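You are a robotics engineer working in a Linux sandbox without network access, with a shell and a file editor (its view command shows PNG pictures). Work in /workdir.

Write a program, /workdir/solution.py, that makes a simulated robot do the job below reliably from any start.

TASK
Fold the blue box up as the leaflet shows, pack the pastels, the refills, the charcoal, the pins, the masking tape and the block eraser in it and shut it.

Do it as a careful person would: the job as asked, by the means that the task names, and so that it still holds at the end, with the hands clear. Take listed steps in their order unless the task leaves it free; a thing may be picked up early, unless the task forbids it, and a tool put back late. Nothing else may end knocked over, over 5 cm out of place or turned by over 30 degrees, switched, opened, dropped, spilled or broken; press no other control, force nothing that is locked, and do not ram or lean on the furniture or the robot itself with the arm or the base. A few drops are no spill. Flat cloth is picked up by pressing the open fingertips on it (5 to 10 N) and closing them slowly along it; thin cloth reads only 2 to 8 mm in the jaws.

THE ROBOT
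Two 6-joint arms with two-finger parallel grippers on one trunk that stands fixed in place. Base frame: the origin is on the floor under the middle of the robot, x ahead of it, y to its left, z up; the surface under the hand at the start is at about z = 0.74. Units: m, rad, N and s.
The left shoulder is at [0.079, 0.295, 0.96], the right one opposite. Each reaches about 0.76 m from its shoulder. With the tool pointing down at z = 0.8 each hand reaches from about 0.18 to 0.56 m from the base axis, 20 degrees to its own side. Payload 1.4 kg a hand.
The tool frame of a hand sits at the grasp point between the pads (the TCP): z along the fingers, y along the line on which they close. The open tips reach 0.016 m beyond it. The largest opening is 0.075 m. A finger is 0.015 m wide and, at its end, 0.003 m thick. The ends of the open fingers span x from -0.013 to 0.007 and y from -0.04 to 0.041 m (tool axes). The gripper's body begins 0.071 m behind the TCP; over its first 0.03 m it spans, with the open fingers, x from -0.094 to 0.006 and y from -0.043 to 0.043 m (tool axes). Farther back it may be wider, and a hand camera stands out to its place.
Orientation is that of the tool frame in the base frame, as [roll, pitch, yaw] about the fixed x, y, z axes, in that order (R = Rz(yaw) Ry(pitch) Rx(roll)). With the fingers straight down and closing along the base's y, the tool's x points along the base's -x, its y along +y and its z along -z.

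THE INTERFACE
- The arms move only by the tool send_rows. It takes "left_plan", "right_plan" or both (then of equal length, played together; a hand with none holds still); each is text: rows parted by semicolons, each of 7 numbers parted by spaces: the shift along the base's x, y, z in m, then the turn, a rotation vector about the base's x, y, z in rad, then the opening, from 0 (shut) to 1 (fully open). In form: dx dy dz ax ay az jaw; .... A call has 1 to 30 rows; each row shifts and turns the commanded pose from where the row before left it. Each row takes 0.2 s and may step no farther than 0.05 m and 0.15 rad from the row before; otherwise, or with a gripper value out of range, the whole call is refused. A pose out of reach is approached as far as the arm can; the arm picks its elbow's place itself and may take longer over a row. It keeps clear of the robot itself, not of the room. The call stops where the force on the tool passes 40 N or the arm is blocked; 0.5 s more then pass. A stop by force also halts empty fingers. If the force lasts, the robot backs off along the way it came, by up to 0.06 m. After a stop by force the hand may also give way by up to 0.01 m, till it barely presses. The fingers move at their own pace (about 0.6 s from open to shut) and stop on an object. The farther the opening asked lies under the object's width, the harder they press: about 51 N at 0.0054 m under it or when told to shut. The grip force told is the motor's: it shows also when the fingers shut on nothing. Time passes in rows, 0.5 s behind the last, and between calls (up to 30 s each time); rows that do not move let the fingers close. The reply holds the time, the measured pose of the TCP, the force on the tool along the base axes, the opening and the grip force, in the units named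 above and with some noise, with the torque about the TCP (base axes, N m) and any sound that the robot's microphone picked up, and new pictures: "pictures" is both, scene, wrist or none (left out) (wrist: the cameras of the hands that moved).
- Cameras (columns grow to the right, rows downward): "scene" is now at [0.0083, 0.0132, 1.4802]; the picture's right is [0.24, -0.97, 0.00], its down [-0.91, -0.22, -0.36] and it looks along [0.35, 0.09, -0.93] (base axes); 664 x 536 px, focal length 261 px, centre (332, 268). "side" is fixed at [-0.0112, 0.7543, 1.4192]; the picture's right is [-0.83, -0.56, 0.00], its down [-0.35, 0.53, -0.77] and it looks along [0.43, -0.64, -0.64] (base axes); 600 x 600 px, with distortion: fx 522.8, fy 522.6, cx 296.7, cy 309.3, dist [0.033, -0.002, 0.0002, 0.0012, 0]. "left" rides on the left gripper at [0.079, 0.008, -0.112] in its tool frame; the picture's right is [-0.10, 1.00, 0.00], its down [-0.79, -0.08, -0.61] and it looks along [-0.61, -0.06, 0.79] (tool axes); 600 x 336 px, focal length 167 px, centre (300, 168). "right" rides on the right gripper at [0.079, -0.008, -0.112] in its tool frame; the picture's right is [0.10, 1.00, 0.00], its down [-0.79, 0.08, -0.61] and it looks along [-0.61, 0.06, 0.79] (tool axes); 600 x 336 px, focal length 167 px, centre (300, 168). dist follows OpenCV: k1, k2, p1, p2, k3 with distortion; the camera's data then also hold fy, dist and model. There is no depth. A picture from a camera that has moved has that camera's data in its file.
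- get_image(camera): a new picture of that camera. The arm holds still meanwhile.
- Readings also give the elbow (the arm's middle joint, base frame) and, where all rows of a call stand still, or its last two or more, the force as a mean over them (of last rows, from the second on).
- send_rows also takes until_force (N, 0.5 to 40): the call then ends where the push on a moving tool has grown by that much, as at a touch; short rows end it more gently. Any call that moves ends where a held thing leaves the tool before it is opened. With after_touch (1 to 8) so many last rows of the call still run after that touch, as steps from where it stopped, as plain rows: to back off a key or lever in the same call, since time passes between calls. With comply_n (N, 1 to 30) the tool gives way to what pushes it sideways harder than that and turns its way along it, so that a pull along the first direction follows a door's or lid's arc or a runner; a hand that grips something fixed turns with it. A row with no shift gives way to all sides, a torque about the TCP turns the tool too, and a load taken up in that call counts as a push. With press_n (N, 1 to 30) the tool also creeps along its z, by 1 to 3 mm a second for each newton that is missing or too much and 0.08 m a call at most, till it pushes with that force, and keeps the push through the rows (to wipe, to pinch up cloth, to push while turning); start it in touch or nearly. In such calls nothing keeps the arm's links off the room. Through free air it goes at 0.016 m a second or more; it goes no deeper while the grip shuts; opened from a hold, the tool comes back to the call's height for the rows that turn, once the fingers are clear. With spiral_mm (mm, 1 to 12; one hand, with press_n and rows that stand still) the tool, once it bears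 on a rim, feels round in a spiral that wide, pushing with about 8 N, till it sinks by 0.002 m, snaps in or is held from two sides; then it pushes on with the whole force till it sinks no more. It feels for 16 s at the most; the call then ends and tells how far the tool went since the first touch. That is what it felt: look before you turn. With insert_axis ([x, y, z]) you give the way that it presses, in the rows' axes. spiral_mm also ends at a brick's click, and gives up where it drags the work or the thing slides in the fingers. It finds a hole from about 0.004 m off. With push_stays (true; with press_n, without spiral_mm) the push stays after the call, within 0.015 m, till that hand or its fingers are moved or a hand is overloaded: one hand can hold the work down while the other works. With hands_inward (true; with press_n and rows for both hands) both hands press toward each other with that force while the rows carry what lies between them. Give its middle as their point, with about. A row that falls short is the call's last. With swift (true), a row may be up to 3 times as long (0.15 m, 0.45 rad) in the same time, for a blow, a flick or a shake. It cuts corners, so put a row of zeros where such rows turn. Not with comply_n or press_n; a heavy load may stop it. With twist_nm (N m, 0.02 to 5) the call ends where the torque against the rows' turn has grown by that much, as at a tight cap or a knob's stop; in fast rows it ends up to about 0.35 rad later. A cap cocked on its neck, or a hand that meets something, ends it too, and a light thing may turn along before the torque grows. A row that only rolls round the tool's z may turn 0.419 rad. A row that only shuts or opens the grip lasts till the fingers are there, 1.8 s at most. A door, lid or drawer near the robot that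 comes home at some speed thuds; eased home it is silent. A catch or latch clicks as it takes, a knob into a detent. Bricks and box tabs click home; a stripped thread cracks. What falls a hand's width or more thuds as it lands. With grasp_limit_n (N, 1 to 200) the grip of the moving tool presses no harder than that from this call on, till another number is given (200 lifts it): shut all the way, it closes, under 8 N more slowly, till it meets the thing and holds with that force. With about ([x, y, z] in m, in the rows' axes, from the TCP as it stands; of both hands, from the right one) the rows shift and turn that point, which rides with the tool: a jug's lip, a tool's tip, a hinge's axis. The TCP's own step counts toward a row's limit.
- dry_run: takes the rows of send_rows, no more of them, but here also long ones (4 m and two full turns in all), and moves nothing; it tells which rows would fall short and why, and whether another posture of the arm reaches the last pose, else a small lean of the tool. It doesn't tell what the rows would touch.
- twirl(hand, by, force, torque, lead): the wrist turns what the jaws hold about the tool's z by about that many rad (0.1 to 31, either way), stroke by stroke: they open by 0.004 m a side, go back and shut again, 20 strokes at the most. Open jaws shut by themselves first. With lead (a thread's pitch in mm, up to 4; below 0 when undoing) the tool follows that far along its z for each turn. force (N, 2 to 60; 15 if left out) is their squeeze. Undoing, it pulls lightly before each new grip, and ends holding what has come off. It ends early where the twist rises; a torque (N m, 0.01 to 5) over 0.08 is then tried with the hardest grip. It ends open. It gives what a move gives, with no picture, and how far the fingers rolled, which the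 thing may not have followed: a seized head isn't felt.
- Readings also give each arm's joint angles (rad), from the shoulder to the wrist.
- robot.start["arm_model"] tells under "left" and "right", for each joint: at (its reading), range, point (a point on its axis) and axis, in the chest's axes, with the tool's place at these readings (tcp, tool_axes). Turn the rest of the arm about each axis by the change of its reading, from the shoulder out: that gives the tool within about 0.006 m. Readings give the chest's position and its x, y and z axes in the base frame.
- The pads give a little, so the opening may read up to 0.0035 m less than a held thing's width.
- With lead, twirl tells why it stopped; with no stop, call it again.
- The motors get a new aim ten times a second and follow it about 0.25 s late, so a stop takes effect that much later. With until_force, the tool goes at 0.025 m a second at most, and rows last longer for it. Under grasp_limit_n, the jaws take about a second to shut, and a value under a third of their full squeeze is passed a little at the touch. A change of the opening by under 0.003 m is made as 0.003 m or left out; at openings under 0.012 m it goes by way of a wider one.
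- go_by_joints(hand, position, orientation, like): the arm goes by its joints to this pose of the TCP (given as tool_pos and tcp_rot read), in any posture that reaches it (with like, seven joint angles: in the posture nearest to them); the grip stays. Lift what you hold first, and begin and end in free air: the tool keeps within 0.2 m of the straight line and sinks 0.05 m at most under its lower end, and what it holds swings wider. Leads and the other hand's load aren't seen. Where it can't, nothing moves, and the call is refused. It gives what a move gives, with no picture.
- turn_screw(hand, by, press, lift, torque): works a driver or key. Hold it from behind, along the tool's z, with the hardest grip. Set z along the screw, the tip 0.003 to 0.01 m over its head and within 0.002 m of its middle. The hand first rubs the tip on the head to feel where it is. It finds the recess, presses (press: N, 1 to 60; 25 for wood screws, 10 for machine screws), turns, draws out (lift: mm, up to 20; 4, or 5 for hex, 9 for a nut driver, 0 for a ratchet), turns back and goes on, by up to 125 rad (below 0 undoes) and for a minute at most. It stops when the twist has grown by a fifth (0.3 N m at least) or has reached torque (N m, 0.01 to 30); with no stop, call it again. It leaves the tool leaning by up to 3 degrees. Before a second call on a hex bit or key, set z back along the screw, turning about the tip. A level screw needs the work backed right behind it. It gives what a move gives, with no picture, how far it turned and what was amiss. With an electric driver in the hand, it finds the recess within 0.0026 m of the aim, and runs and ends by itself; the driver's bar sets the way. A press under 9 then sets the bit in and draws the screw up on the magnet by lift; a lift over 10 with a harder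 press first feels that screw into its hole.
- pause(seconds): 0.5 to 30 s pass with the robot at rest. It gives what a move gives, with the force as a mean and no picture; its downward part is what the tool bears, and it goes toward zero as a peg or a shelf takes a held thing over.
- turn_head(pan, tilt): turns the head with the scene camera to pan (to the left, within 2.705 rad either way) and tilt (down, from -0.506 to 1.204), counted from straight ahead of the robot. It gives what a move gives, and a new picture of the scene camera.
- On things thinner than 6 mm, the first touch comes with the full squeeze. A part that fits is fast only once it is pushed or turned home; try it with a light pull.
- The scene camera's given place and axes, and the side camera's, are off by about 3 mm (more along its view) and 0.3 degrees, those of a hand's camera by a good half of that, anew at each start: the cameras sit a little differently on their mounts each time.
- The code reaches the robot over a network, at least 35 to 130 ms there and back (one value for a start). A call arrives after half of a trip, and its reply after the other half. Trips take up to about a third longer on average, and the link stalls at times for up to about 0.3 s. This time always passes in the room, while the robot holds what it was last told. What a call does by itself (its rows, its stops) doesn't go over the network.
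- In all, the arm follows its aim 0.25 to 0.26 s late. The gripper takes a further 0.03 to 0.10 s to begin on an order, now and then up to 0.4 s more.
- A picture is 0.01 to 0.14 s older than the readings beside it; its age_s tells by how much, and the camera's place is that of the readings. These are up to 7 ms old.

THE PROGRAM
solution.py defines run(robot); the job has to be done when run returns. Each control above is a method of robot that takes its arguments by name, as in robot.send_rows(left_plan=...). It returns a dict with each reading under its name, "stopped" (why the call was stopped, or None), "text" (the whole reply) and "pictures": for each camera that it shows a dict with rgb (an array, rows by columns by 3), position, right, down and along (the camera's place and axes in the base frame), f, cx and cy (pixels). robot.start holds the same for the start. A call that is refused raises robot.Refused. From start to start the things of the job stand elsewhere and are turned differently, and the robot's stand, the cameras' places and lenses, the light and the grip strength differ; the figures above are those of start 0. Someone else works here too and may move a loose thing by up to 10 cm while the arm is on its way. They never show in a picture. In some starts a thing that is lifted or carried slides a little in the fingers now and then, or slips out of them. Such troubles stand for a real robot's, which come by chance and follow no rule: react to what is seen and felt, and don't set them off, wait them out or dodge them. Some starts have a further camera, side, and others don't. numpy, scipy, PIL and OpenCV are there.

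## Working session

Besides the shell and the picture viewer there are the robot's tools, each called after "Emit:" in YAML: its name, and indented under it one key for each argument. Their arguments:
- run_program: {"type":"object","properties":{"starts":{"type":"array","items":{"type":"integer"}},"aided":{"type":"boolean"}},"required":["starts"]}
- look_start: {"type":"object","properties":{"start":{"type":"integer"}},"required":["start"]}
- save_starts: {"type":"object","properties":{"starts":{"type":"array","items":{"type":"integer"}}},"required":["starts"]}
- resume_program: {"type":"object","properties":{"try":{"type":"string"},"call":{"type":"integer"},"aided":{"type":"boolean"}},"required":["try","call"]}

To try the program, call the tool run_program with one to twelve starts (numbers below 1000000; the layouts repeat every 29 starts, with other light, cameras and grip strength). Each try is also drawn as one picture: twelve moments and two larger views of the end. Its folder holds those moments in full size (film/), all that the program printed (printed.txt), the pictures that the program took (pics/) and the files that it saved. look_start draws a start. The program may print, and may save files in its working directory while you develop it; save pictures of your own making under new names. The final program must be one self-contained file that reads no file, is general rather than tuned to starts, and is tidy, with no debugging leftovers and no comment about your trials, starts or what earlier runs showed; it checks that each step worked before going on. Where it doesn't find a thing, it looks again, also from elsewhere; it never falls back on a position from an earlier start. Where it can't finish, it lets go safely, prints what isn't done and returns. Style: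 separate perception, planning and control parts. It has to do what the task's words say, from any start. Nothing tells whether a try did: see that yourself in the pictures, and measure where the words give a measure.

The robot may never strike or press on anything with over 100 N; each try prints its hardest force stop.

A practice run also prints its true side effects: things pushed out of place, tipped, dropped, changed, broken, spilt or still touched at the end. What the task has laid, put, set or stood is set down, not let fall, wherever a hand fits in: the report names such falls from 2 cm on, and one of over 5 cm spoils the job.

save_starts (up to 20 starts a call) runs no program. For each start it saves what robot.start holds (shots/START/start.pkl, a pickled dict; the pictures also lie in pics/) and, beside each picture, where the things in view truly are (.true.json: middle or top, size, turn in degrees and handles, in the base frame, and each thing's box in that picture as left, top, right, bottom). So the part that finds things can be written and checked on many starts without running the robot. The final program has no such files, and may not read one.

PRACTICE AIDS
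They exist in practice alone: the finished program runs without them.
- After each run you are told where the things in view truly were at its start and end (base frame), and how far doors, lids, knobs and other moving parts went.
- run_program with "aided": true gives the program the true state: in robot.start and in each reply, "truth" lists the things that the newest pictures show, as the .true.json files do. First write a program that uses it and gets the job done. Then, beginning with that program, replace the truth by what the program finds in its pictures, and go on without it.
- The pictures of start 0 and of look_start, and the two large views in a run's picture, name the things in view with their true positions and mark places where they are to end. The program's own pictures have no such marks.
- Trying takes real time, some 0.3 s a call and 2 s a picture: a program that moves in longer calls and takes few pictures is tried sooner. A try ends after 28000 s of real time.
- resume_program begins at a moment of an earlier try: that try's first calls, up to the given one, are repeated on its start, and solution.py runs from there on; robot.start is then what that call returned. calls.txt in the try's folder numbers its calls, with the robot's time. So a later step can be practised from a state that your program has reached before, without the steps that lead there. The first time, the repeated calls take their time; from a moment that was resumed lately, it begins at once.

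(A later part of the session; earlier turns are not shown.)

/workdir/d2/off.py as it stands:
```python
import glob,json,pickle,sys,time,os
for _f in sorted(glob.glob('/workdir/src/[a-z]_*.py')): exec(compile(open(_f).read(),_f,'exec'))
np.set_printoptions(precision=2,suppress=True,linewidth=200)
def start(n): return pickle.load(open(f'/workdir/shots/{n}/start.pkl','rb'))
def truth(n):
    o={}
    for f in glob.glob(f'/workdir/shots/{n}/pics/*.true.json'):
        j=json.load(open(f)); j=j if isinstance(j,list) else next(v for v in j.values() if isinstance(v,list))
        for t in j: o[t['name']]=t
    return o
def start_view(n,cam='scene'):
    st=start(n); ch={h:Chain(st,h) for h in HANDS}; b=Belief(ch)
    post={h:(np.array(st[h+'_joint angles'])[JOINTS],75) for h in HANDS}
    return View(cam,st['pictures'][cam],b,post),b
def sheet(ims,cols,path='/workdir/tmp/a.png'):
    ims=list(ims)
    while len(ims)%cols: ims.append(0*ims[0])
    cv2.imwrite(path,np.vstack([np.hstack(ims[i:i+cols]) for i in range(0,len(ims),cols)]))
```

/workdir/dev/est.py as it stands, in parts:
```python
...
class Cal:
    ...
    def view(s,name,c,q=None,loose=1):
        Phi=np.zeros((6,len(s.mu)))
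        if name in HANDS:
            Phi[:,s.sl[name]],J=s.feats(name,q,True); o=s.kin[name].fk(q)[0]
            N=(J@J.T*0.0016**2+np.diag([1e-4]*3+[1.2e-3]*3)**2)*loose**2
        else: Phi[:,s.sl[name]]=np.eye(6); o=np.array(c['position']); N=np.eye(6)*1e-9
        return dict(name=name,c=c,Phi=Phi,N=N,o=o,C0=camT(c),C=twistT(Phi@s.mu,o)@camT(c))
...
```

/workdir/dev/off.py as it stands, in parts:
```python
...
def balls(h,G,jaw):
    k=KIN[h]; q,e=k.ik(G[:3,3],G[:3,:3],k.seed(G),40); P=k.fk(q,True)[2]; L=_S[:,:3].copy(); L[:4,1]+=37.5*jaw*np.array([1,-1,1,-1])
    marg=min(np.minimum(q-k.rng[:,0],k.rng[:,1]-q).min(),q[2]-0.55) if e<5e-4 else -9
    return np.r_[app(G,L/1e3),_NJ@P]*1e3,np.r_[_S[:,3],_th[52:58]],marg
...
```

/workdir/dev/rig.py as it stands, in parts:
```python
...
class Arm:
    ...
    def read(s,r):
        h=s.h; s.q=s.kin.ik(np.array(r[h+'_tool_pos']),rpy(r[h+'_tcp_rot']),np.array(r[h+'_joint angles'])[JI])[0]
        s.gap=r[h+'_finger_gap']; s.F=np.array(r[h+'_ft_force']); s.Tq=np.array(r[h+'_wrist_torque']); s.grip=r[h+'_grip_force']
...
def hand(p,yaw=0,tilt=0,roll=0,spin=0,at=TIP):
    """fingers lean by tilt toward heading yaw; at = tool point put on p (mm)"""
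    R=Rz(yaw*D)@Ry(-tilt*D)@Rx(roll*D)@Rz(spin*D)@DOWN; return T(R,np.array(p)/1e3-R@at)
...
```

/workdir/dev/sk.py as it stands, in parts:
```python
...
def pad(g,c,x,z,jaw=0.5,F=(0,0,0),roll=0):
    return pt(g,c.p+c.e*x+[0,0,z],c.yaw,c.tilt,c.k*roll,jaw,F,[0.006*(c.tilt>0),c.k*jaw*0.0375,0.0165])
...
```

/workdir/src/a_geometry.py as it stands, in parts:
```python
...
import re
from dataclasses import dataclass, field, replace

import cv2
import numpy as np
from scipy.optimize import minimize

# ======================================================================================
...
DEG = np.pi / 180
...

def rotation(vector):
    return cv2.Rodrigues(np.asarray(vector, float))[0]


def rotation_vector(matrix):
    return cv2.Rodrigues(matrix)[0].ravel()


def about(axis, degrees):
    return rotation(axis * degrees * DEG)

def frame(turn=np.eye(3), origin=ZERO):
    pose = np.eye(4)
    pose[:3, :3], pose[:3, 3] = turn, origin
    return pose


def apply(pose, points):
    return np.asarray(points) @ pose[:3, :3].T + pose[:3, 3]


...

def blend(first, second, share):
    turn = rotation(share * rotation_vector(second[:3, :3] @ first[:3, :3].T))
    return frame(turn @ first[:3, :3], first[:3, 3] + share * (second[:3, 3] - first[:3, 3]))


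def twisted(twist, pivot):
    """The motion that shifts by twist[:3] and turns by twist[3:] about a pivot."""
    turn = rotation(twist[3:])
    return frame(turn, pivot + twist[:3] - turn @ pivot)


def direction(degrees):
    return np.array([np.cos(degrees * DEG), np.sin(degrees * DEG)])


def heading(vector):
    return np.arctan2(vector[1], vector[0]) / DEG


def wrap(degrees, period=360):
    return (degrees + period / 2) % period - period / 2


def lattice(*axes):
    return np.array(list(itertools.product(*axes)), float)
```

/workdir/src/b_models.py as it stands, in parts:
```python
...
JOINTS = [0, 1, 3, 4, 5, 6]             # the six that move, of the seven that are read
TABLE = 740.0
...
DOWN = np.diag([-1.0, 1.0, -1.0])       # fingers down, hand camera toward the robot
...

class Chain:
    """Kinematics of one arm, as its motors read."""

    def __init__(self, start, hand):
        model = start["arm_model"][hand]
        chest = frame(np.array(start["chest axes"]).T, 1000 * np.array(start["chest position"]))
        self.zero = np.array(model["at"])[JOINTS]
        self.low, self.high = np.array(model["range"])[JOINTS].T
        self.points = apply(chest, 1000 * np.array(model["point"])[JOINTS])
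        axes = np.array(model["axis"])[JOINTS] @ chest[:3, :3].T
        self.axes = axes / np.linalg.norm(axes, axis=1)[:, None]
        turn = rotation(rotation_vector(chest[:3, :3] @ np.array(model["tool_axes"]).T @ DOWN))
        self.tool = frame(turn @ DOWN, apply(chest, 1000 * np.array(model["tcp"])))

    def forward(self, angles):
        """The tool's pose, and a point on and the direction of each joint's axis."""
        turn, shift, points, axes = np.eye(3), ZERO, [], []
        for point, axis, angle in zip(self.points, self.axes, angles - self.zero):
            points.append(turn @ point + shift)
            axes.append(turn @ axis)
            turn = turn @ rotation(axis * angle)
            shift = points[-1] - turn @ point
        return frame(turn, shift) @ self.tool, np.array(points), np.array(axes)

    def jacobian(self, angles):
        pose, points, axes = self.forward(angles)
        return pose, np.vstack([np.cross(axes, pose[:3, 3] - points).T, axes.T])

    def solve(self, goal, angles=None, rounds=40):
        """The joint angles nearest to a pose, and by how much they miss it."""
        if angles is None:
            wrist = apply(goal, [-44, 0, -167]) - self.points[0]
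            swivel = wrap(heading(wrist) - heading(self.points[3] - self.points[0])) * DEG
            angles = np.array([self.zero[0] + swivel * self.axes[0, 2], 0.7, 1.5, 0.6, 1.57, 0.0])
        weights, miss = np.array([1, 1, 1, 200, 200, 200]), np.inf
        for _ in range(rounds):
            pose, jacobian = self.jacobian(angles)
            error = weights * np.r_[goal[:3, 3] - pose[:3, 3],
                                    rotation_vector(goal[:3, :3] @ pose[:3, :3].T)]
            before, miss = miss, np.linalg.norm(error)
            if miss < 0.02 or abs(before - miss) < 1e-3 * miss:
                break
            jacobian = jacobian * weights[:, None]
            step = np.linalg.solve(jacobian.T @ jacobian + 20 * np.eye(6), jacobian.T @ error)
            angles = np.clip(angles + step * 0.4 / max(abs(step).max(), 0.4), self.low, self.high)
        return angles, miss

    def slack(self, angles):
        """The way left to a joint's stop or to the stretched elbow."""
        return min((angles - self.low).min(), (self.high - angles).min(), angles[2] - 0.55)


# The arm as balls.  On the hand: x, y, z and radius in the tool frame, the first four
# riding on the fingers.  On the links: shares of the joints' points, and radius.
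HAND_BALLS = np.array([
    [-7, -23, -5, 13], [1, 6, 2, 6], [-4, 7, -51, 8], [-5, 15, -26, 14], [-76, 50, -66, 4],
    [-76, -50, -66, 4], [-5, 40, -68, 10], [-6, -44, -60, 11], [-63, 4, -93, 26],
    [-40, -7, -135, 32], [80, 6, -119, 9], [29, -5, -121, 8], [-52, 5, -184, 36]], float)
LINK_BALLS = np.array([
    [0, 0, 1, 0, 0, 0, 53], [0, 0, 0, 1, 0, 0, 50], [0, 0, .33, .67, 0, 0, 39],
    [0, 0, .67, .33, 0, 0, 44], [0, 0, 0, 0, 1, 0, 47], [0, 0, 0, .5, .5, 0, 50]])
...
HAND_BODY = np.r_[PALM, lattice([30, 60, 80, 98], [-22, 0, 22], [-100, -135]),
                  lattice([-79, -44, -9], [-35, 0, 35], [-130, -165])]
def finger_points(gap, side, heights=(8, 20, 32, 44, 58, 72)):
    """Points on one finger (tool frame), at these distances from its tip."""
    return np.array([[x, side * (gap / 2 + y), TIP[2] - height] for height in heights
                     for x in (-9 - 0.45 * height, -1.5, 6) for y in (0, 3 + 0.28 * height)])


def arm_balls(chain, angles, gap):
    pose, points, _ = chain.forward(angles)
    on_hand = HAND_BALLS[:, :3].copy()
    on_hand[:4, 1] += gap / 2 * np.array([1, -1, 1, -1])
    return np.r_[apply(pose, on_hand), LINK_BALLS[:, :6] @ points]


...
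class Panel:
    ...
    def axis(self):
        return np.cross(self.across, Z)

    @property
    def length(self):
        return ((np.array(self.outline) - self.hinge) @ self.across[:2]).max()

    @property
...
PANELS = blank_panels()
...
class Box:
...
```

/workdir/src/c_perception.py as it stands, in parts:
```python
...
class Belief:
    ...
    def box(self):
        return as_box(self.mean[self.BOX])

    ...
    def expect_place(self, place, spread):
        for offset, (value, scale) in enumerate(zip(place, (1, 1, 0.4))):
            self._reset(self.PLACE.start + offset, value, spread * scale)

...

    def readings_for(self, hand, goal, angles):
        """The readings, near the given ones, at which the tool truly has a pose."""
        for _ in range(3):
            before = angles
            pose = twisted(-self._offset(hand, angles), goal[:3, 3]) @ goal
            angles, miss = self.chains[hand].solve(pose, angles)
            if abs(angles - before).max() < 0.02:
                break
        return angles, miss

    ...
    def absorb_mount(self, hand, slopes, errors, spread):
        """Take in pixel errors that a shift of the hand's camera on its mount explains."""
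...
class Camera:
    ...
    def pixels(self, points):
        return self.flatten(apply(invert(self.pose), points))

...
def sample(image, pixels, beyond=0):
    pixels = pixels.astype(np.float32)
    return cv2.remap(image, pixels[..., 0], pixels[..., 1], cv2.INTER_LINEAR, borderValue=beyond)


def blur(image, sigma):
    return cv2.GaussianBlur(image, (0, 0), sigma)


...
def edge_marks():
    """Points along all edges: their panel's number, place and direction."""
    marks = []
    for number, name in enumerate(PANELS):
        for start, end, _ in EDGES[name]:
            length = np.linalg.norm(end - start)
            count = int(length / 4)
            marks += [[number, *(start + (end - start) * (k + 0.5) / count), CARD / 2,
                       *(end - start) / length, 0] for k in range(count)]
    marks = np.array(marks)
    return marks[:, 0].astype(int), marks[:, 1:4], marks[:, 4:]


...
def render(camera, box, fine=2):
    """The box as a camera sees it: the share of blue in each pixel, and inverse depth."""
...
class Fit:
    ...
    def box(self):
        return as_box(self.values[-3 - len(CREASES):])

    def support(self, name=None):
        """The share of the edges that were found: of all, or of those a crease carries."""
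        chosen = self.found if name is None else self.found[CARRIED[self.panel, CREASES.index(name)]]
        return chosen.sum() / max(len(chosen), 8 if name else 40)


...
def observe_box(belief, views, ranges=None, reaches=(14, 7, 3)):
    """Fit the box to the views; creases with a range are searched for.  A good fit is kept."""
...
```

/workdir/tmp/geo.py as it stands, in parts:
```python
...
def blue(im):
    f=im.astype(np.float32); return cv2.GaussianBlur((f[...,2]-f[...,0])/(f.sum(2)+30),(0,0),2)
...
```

View /workdir/tmp/a.png

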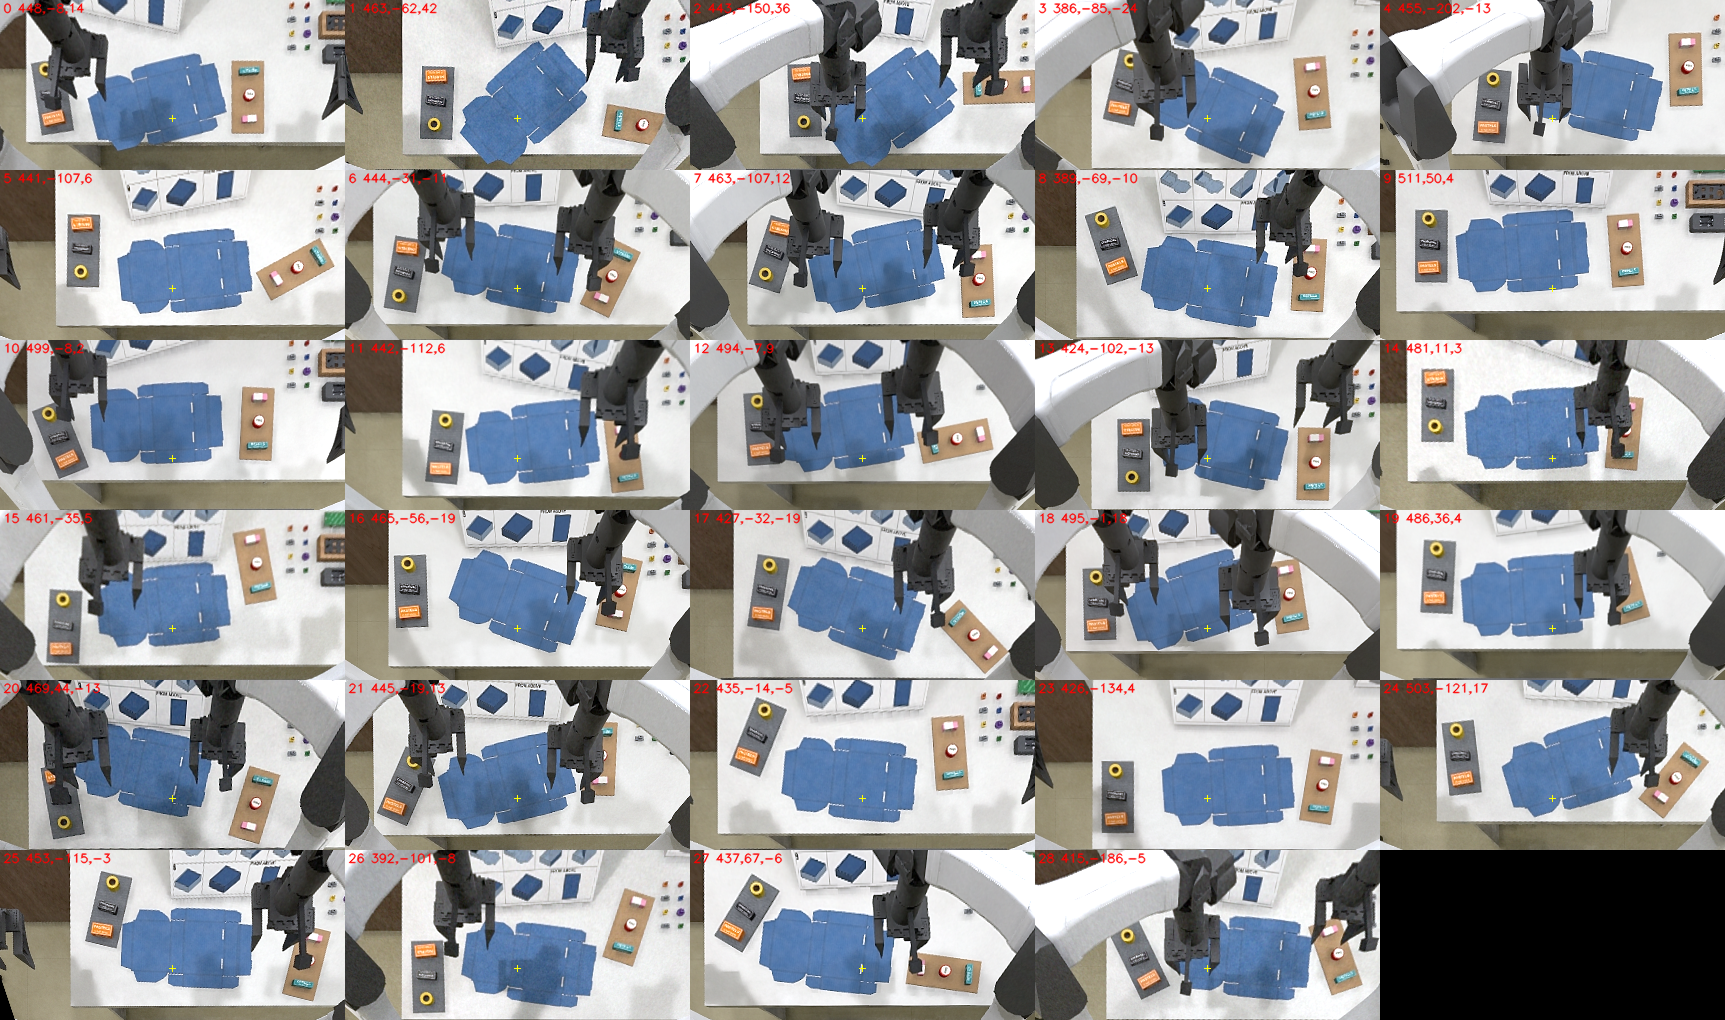

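```bash
cd /workdir; cat runs/*/printed.txt | grep -E "SOUND|STOP" | sed -E 's/^ *(SOUND|STOP) [0-9]+ //' | cut -c1-150 | sed -E 's/[0-9]+(\.[0-9]+)?/N/g' | sort | uniq -c | sort -rn | head -14; python3 -c "
import scipy,numpy,cv2,sys,pickle; print(scipy.__version__,numpy.__version__,cv2.__version__,sys.version[:7]); s=pickle.load(open('shots/0/start.pkl','rb')); print([k for k in s]); print(s['arm_model']['left']['range'])"; tail -3 runs/060_start5/calls.txt | cut -c1-200
```

```text
     10 stopped in row N (right hand): the force on the tool passed its limit at N N (the reading []
      9  ['row N (row N: the arm would meet the other arm; short by N m and N rad)']
      4 stopped in row N (left hand): the arm was blocked (arm near the other arm); the commanded pose is now the measured one []
      3 stopped in row N (right hand): the force on the tool passed its limit at N N (the readin []
      3 stopped in row N (left hand): the force on the tool passed its limit at N N (the readings []
      2 stopped in row N (right hand): the force on the tool passed its limit at N N (the readings are from after the stop); the commanded pose is now the me
      1 stopped in row N (right hand): the held thing left the tool; the commanded pose is now the []
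      1 stopped in row N (left hand): the force on the tool passed its limit at N N (the readings are from after the stop); the commanded pose is now the mea
      1 stopped in row N (left hand): the arm was blocked (arm near the other arm); the commanded pose is now the measured one ['row N (row N: the arm would m
      1 heard click, click
      1 STOP p stopped in row N (right hand): the force on the tool passed its limit at N N (the readings are from after the stop); the commanded pose is now
      1  ['row N (row N: the arm would meet the other arm; short by N m and N rad)', 'row N (row N: the arm would meet the other arm; short by N m 
      1  ['row N (row N: the arm would meet the other arm; short by N m and N rad)', 'row N (row N: the arm would meet the other arm; short by N m
      1  ["row N (row N: the arm would meet the robot's body; short by N m and N rad)"]
1.16.1 2.3.5 4.12.0 3.13.15
['stopped', 'text', 'time_s', 'left_tool_pos', 'left_tcp_rot', 'left_ft_force', 'left_wrist_torque', 'left_finger_gap', 'left_grip_force', 'left_joint angles', 'left_elbow', 'right_tool_pos', 'right_tcp_rot', 'right_ft_force', 'right_wrist_torque', 'right_finger_gap', 'right_grip_force', 'right_joint angles', 'right_elbow', 'chest position', 'chest axes', 'head pan, tilt', 'pictures', 'arm_model']
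[[-2.58309, 3.01942], [-1.53589, 2.05949], [0.0, 0.0], [0.03491, 3.05433], [-1.53589, 1.53589], [0.03491, 3.10669], [-2.05949, 2.05949]]
576 856.3 s get_image
577 856.5 s get_image
578 860.3 s send_rows
```

```bash
cd /workdir; grep -l "13.9\|40.6\|width" tmp/*.py | head; ls -t tmp/*.py | head -8; for f in $(ls -t tmp/*.py | head -6); do if grep -qi "tip" $f; then echo "== $f"; cut -c1-260 $f | head -40; fi; done
```

```text
tmp/t1.py
tmp/t.py
tmp/t6.py
tmp/t5.py
tmp/t4.py
tmp/t3.py
tmp/t2.py
tmp/lag2.py
== tmp/t.py
exec(open('/workdir/dev/off.py').read())
def tip(I,p):
    W=cv2.getRectSubPix(I.astype(np.float32),(21,25),(float(p[0]),float(p[1]))); W=cv2.resize(W,None,fx=8,fy=8,interpolation=cv2.INTER_CUBIC)
    b=(W[...,2]-W[...,0])/(W.sum(2)+25); top=np.r_[W[:16].reshape(-1,3),W[:100,:8].reshape(-1,3),W[:100,-8:].reshape(-1,3)]
    bt=(top[:,2]-top[:,0])/(top.sum(1)+25); kind='blue' if np.percentile(bt,5)>0.12 else 'white' if np.percentile(top.mean(1),3)>0.8*np.median(top.mean(1)) and np.median(top.mean(1))>80 else None
    if not kind: return
    F=cv2.GaussianBlur(W[...,2],(0,0),3); bg=np.median(top[:,2]); fg=np.percentile(F[140:],15); m=F<(bg+fg)/2
    w=m.sum(1); r=np.argmax(w>=48)
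    if r<20: return
    return kind,p+[(np.nonzero(m[r])[0].mean()+.5)/8-.5-10,(r+.5)/8-.5-12]
for h in HANDS:
    out={1:[],-1:[]}
    for n in range(29):
        st=start(n); c=st['pictures'][h]; G=T(rpy(st[h+'_tcp_rot']),st[h+'_tool_pos']); M=inv(camT(c))@G; C=inv(M)
        for s in(1,-1):
            p=pix(c,app(M,[0.002,s*0.040,0.0155])); t=tip(c['rgb'],p)
            if t:
                d=C[:3,:3]@[(t[1][0]+.5-c['cx'])/c['f'],(t[1][1]+.5-c['cy'])/c['f'],1]; X=C[:3,3]+d*(0.003-C[0,3])/d[0]; out[s].append([t[0]=='blue',*t[1],*X[1:]*1e3,*C[:3,3]*1e3])
    for s in out:
        a=np.array(out[s]); print(h,s,len(a),'pix',a[:,1:3].mean(0),a[:,1:3].std(0),'yz',a[:,3:5].mean(0),a[:,3:5].std(0),'blue',int(a[:,0].sum()),a[a[:,0]>0,3:5].mean(0),'cam',a[:,5:].mean(0),a[:,5:].std(0))
```

```bash
cd /workdir; grep -h "turn_up" dev/e*.py | cut -c1-250; python3 - <<'E'
import re
p='/workdir/src/a_geometry.py'; s=open(p).read()
s=s.replace('''from dataclasses import dataclass, field, replace

import cv2
import numpy as np
from scipy.optimize import minimize
''','''from copy import copy
from dataclasses import dataclass, replace
from typing import NamedTuple

import cv2
import numpy as np
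''')
s=s.replace('''def rotation_vector(matrix):
    return cv2.Rodrigues(matrix)[0].ravel()
''','''def rotation_vector(matrix):
    """Of one matrix, or of a stack of them."""
    sine = (matrix[..., [2, 0, 1], [1, 2, 0]] - matrix[..., [1, 2, 0], [2, 0, 1]]) / 2
    size = np.maximum(length(sine), 1e-12)
    return sine * (np.arctan2(size, (np.trace(matrix, 0, -2, -1) - 1) / 2) / size)[..., None]
''')
s=s.replace('''def rotation(vector):''','''def length(vectors):
    return np.sqrt(np.einsum("...i,...i", vectors, vectors))


def rotation(vector):''')
s=s.replace('''    return np.asarray(points) @ pose[:3, :3].T + pose[:3, 3]
''','''    """A point or rows of points, moved by a pose or by each of a stack of poses."""
    points = np.asarray(points, float)
    shift = pose[..., :3, 3] if points.ndim == 1 else pose[..., None, :3, 3]
    return points @ pose[..., :3, :3].swapaxes(-1, -2) + shift
''')
s=s.replace('''def blend(first''','''def difference(goal, pose):
    """The shift and the rotation vector that lead from a pose to a goal."""
    turn = goal[..., :3, :3] @ pose[..., :3, :3].swapaxes(-1, -2)
    return np.concatenate([goal[..., :3, 3] - pose[..., :3, 3], rotation_vector(turn)], -1)


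def blend(first''')
s=s.replace('''    turn = rotation(share * rotation_vector(second[:3, :3] @ first[:3, :3].T))
    return frame(turn @ first[:3, :3], first[:3, 3] + share * (second[:3, 3] - first[:3, 3]))
''','''    return twisted(share * difference(second, first), first[:3, 3]) @ first
''')
s=s.replace("np.arctan2(vector[1], vector[0]) / DEG","np.arctan2(vector[..., 1], vector[..., 0]) / DEG")
s=s.replace('''def lattice(''','''def sin(degrees):
    return np.sin(degrees * DEG)


def cos(degrees):
    return np.cos(degrees * DEG)


def lattice(''')
s=s.replace("np.array([np.cos(degrees * DEG), np.sin(degrees * DEG)])","np.array([cos(degrees), sin(degrees)])")
open(p,'w').write(s)

p='/workdir/src/b_models.py'; s=open(p).read()
a=s.index('class Chain:'); b=s.index('# The arm as balls.')
s=s[:a]+'''class Chain:
    """Kinematics of one arm, as its motors read; for one posture or for a stack of them."""

    def __init__(self, start, hand):
        model = start["arm_model"][hand]
        chest = frame(np.array(start["chest axes"]).T, 1000 * np.array(start["chest position"]))
        self.zero = np.array(model["at"])[JOINTS]
        self.low, self.high = np.array(model["range"])[JOINTS].T
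        self.points = apply(chest, 1000 * np.array(model["point"])[JOINTS])
        axes = np.array(model["axis"])[JOINTS] @ chest[:3, :3].T
        self.axes = axes / length(axes)[:, None]
        self.screws = np.zeros((6, 4, 4))
        self.screws[:, :3, :3] = np.cross(np.eye(3), self.axes[:, None])
        self.screws[:, :3, 3] = np.cross(self.points, self.axes)
        turn = rotation(rotation_vector(chest[:3, :3] @ np.array(model["tool_axes"]).T @ DOWN))
        self.tool = frame(turn @ DOWN, apply(chest, 1000 * np.array(model["tcp"])))

    def forward(self, angles):
        """The tool's pose, and a point on and the direction of each joint's axis."""
        turns = (angles - self.zero)[..., None, None]
        links = (np.eye(4) + np.sin(turns) * self.screws
                 + (1 - np.cos(turns)) * (self.screws @ self.screws))
        for joint in range(1, 6):
            links[..., joint, :, :] = links[..., joint - 1, :, :] @ links[..., joint, :, :]
        points, axes = (np.einsum("...jab,jb->...ja", links[..., :3, :3], vectors)
                        for vectors in (self.points, self.axes))
        return links[..., 5, :, :] @ self.tool, points + links[..., :3, 3], axes

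    def jacobian(self, angles):
        pose, points, axes = self.forward(angles)
        sweeps = np.cross(axes, pose[..., None, :3, 3] - points)
        return pose, np.concatenate([sweeps, axes], -1).swapaxes(-1, -2)

    def bearing(self, points):
        return heading(points - self.points[0])

    def solve(self, goal, angles=None, rounds=12):
        """The joint angles nearest to a pose, and by how much they miss it."""
        if angles is None:
            bearing = self.bearing(apply(goal, [-44, 0, -167]))
            angles = np.tile([0, 0.7, 1.5, 0.6, 1.57, 0], bearing.shape + (1,))
            swivel = wrap(bearing - self.bearing(self.points[3])) * DEG
            angles[..., 0] = self.zero[0] + swivel * self.axes[0, 2]
        weights = np.array([1, 1, 1, 200, 200, 200])
        for _ in range(rounds):
            pose, jacobian = self.jacobian(angles)
            error = weights * difference(goal, pose)
            if length(error).max() < 0.02:
                break
            rows = jacobian.swapaxes(-1, -2) * weights
            step = np.linalg.solve(rows @ rows.swapaxes(-1, -2) + 20 * np.eye(6),
                                   rows @ error[..., None])[..., 0]
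            step *= 0.5 / np.maximum(abs(step).max(-1, keepdims=True), 0.5)
            angles = np.clip(angles + step, self.low, self.high)
        return angles, length(error)

    def slack(self, angles):
        """The way left to a joint's stop or to the stretched elbow."""
        return np.minimum(np.minimum(angles - self.low, self.high - angles).min(-1),
                          angles[..., 2] - 0.55)


'''+s[b:]
s=s.replace('''    on_hand = HAND_BALLS[:, :3].copy()
    on_hand[:4, 1] += gap / 2 * np.array([1, -1, 1, -1])
    return np.r_[apply(pose, on_hand), LINK_BALLS[:, :6] @ points]
''','''    spread = np.outer([1, -1, 1, -1] + [0] * 9, Y) * np.asarray(gap)[..., None, None] / 2
    return np.concatenate([apply(pose, HAND_BALLS[:, :3] + spread), LINK_BALLS[:, :6] @ points], -2)
''')
s=s.replace('''    def length(self):
        return ((np.array(self.outline) - self.hinge) @ self.across[:2]).max()
''','''    def depth(self):
        """From the hinge point straight across to the opposite edge."""
        corners = np.array(self.outline) - self.hinge
        along, across = corners @ self.axis[:2], corners @ self.across[:2]
        return np.interp(0, *np.transpose(sorted(zip(along[across > 1], across[across > 1]))))
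''')
s=s.replace('''def arm_balls(''','''def hand_points(gap):
    return np.r_[HAND_BODY, finger_points(gap, 1), finger_points(gap, -1)]


def arm_balls(''')
open(p,'w').write(s)

p='/workdir/src/c_perception.py'; s=open(p).read()
s=s.replace('''            length = np.linalg.norm(end - start)
            count = int(length / 4)''','''            count = int(length(end - start) / 4)''').replace("*(end - start) / length, 0]","*(end - start) / length(end - start), 0]")
s=s.replace('''    def readings_for(''','''    def true_chain(self, hand):
        """The arm's kinematics with its joints' offsets taken in: near enough for planning."""
        chain = copy(self.chains[hand])
        chain.zero = chain.zero - self.mean[self.PARTS[hand]][:6]
        return chain

    def readings_for(''')
s+='''

def locate_box(view, box, yaws):
    """Where, with one of these yaws, a box that is folded like this one covers most blue."""
    seen = from_above(view.blue * view.free, view.camera, MAP_X, MAP_Y, TABLE)
    span = MAP_STEP * np.arange(-85, 86)
    seen = np.pad(seen, len(span) // 2)
    found = []
    for yaw in yaws:
        drawn = render(view.camera, replace(box, yaw=yaw), 1)[0]
        drawn = from_above(drawn, view.camera, box.x + span, box.y + span, TABLE)
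        template = 2 * drawn - cv2.dilate(drawn, np.ones((9, 9), np.uint8))
        score = cv2.matchTemplate(seen, template, cv2.TM_CCORR) / max(drawn.sum(), 1)
        row, column = np.unravel_index(score.argmax(), score.shape)
        found.append((score.max(), (MAP_X[row], MAP_Y[column], yaw)))
    score, place = max(found)
    return place if score > 0.4 else None


# ---- the fingertips in a hand's own picture ------------------------------------------

FINGER_SIGHTS = np.array([[3, 40.6, 13.9], [3, -39.9, 13.9]])  # where open fingers look 6 px wide


def finger_sight(view, guess):
    """The pixel at which a finger is 6 px wide, if it stands out from a plain ground."""
    window = cv2.getRectSubPix(view.colour[..., 2].copy(), (21, 25), tuple(guess))
    window = blur(cv2.resize(window, None, fx=8, fy=8, interpolation=cv2.INTER_CUBIC), 3)
    around = np.r_[window[:16].ravel(), window[:100, :8].ravel(), window[:100, -8:].ravel()]
    ground, finger = np.median(around), np.percentile(window[140:], 15)
    dark = window < (ground + finger) / 2
    row = np.argmax(dark.sum(1) >= 48)
    if row < 20 or ground < 1.6 * finger or np.percentile(abs(around / ground - 1), 95) > 0.2:
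        return None
    return guess + (np.array([np.flatnonzero(dark[row]).mean(), row]) + 0.5) / 8 - (10.5, 12.5)


def observe_fingers(belief, view, angles):
    """Learn from the open fingers how the camera sits on its hand."""
    tool = belief.chains[view.name].forward(angles)[0]
    for point in FINGER_SIGHTS:
        guess = view.told.pixels(apply(tool, point))
        sight = finger_sight(view, guess)
        if sight is not None:
            slopes = view.told.pixels(apply(tool, point - np.eye(3))) - guess
            belief.absorb_mount(view.name, slopes.T, sight - guess, 0.6)


# ---- the table -----------------------------------------------------------------------

MAP_STEP = 4
MAP_X, MAP_Y = np.arange(120, 860, MAP_STEP), np.arange(-760, 760, MAP_STEP)


def from_above(image, camera, xs, ys, height):
    """A picture laid flat on a level: its rows run along x, its columns along y."""
    points = np.stack(np.broadcast_arrays(xs[:, None], ys[None], height), -1)
    return sample(image, camera.pixels(points))


@dataclass
class Ground:
    """Where the box may lie."""
    edge: float             # x of the table's near edge
    limit: float            # x up to which the blank lay, so that nothing stands in the way
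    distance: np.ndarray    # on the map: how far it is to the next other thing

    def room(self, points):
        rows = np.rint((points[..., 0] - MAP_X[0]) / MAP_STEP).astype(int)
        columns = np.rint((points[..., 1] - MAP_Y[0]) / MAP_STEP).astype(int)
        return self.distance[rows.clip(0, len(MAP_X) - 1), columns.clip(0, len(MAP_Y) - 1)]


def survey_ground(view, box):
    colour = from_above(view.colour, view.camera, MAP_X, MAP_Y, TABLE + 2)
    card = from_above(render(view.camera, box, 1)[0], view.camera, MAP_X, MAP_Y, TABLE + 2) > 0.2
    card = cv2.dilate(card.astype(np.uint8), np.ones((5, 5), np.uint8))
    bare = (colour.min(2) > 0.55) & (np.ptp(colour, axis=2) < 0.2 * colour.max(2))
    taken = cv2.morphologyEx((~bare & (card == 0)).astype(np.uint8), cv2.MORPH_OPEN, np.ones((3, 3)))
    ahead = abs(MAP_Y - box.y) < 300
    bright = cv2.erode((bare & (colour.min(2) > 0.72)).astype(np.uint8), np.ones((3, 3)))
    edge = np.percentile(MAP_X[bright[:, ahead].argmax(0)], 30) - MAP_STEP
    taken[MAP_X < edge + 12] = 0
    distance = MAP_STEP * (cv2.distanceTransform(1 - taken, cv2.DIST_L2, 5) - 0.5)
    return Ground(edge, box.corners()[:, 0].max(), distance)
'''
open(p,'w').write(s)
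E
cat > tmp/t1.py <<'E'
exec(open('/workdir/d2/off.py').read())
print({n:round(p.depth,1) for n,p in PANELS.items() if n!='floor'})
ims=[];G={}
for n in range(29):
    v,b=start_view(n); t=truth(n)['blue box']; t0=time.time()
    pl=locate_box(v,Box(450,-50,0,{}),np.arange(-60,61,3)); b.expect_place(pl,8); fit=observe_box(b,[v]); g=survey_ground(v,b.box); G[n]=g
    print(n,np.array([b.box.x,b.box.y,b.box.yaw])-[t['centre'][0]*1e3,t['centre'][1]*1e3,t['yaw']],'%.2f edge %.0f minx %.0f %.1fs'%(fit.support(),g.edge,b.box.corners()[:,0].min(),time.time()-t0),end=' | ' if n%2==0 else '\n')
    im=(np.clip(from_above(v.colour,v.camera,MAP_X,MAP_Y,742),0,1.1)/1.1*255)[...,::-1].astype(np.uint8); im[g.distance<0,1]=0; im[abs(MAP_X-g.edge)<2.1]=(0,0,255)
    if n in(0,1,2,3,5,8,9,11,17,22,23,25): ims.append(im[::-1,::-1][20:,30:-30])
sheet(ims,4)
E
python3 tmp/t1.py
```

```text
            turn_up(g,n,(s*92,203),90-90*s,39,125,158,[(u,v) for v in(140,100,240) for u in(-40*s,0)]); g.mark(n)
        turn_up(g,'flap',(0,259.2),90,38.3,174,95,[(u,v) for v in(150,100) for u in(0,-30,30)],0)
{'front': np.float64(47.1), 'top': np.float64(6.7), 'inner': np.float64(44.7), 'back': np.float64(47.9), 'lid': np.float64(138.0), 'flap': np.float64(38.3), 'near': np.float64(47.0), 'near front ear': np.float64(59.2), 'near back ear': np.float64(54.5), 'near wing': np.float64(39.0), 'far': np.float64(47.0), 'far front ear': np.float64(59.2), 'far back ear': np.float64(54.5), 'far wing': np.float64(39.0)}
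0 [-4.94  4.04  0.03] 1.00 edge 292 minx 259 0.5s | 1 [-1.57 -1.8  -0.47] 1.00 edge 248 minx 206 0.5s
2 [-1.65  4.66  0.28] 0.98 edge 252 minx 196 0.5s | 3 [ 2.96 -0.62  0.01] 0.97 edge 200 minx 215 0.5s
4 [ 0.74 -2.45 -0.19] 0.99 edge 248 minx 293 0.5s | 5 [-3.06  3.56 -0.08] 1.00 edge 244 minx 283 0.5s
6 [-3.32 -1.58 -0.1 ] 1.00 edge 248 minx 281 0.5s | 7 [ 1.33 -0.32 -0.2 ] 1.00 edge 248 minx 288 0.5s
8 [-0.66  3.84 -0.05] 1.00 edge 200 minx 230 0.5s | 9 [-0.75 -2.66  0.48] 1.00 edge 296 minx 361 0.5s
10 [1.29 3.79 0.55] 0.97 edge 300 minx 354 0.5s | 11 [-3.12 -2.67  0.43] 1.00 edge 240 minx 282 0.5s
12 [-0.94  2.41  0.5 ] 1.00 edge 296 minx 325 0.4s | 13 [-1.29 -1.56  0.2 ] 1.00 edge 196 minx 260 0.5s
14 [-3.79  4.12  0.32] 1.00 edge 296 minx 330 0.5s | 15 [-2.52  6.18  0.69] 1.00 edge 248 minx 305 0.5s
16 [-6.96  2.23 -0.44] 0.99 edge 240 minx 288 0.5s | 17 [ 1.84 -0.18 -0.06] 1.00 edge 200 minx 259 0.5s
18 [ 0.97 -3.08  0.09] 1.00 edge 296 minx 298 0.4s | 19 [ 8.42 -5.17 -0.02] 1.00 edge 304 minx 346 0.4s
20 [-1.72  4.43  0.8 ] 1.00 edge 200 minx 306 0.4s | 21 [-1.38  1.11  0.53] 1.00 edge 248 minx 261 0.4s
22 [ 1.6  -0.71 -0.26] 1.00 edge 252 minx 286 0.4s | 23 [-0.68 -2.06 -0.23] 1.00 edge 196 minx 277 0.4s
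24 [-3.02 -1.03 -0.32] 1.00 edge 296 minx 306 0.4s | 25 [-0.4   0.7   0.73] 1.00 edge 244 minx 306 0.4s
26 [-3.59 -0.88  0.33] 0.97 edge 192 minx 233 0.4s | 27 [-5.81  1.3  -0.41] 1.00 edge 244 minx 278 0.5s
28 [-5.97 -5.01 -0.29] 1.00 edge 192 minx 258 0.5s | 
```

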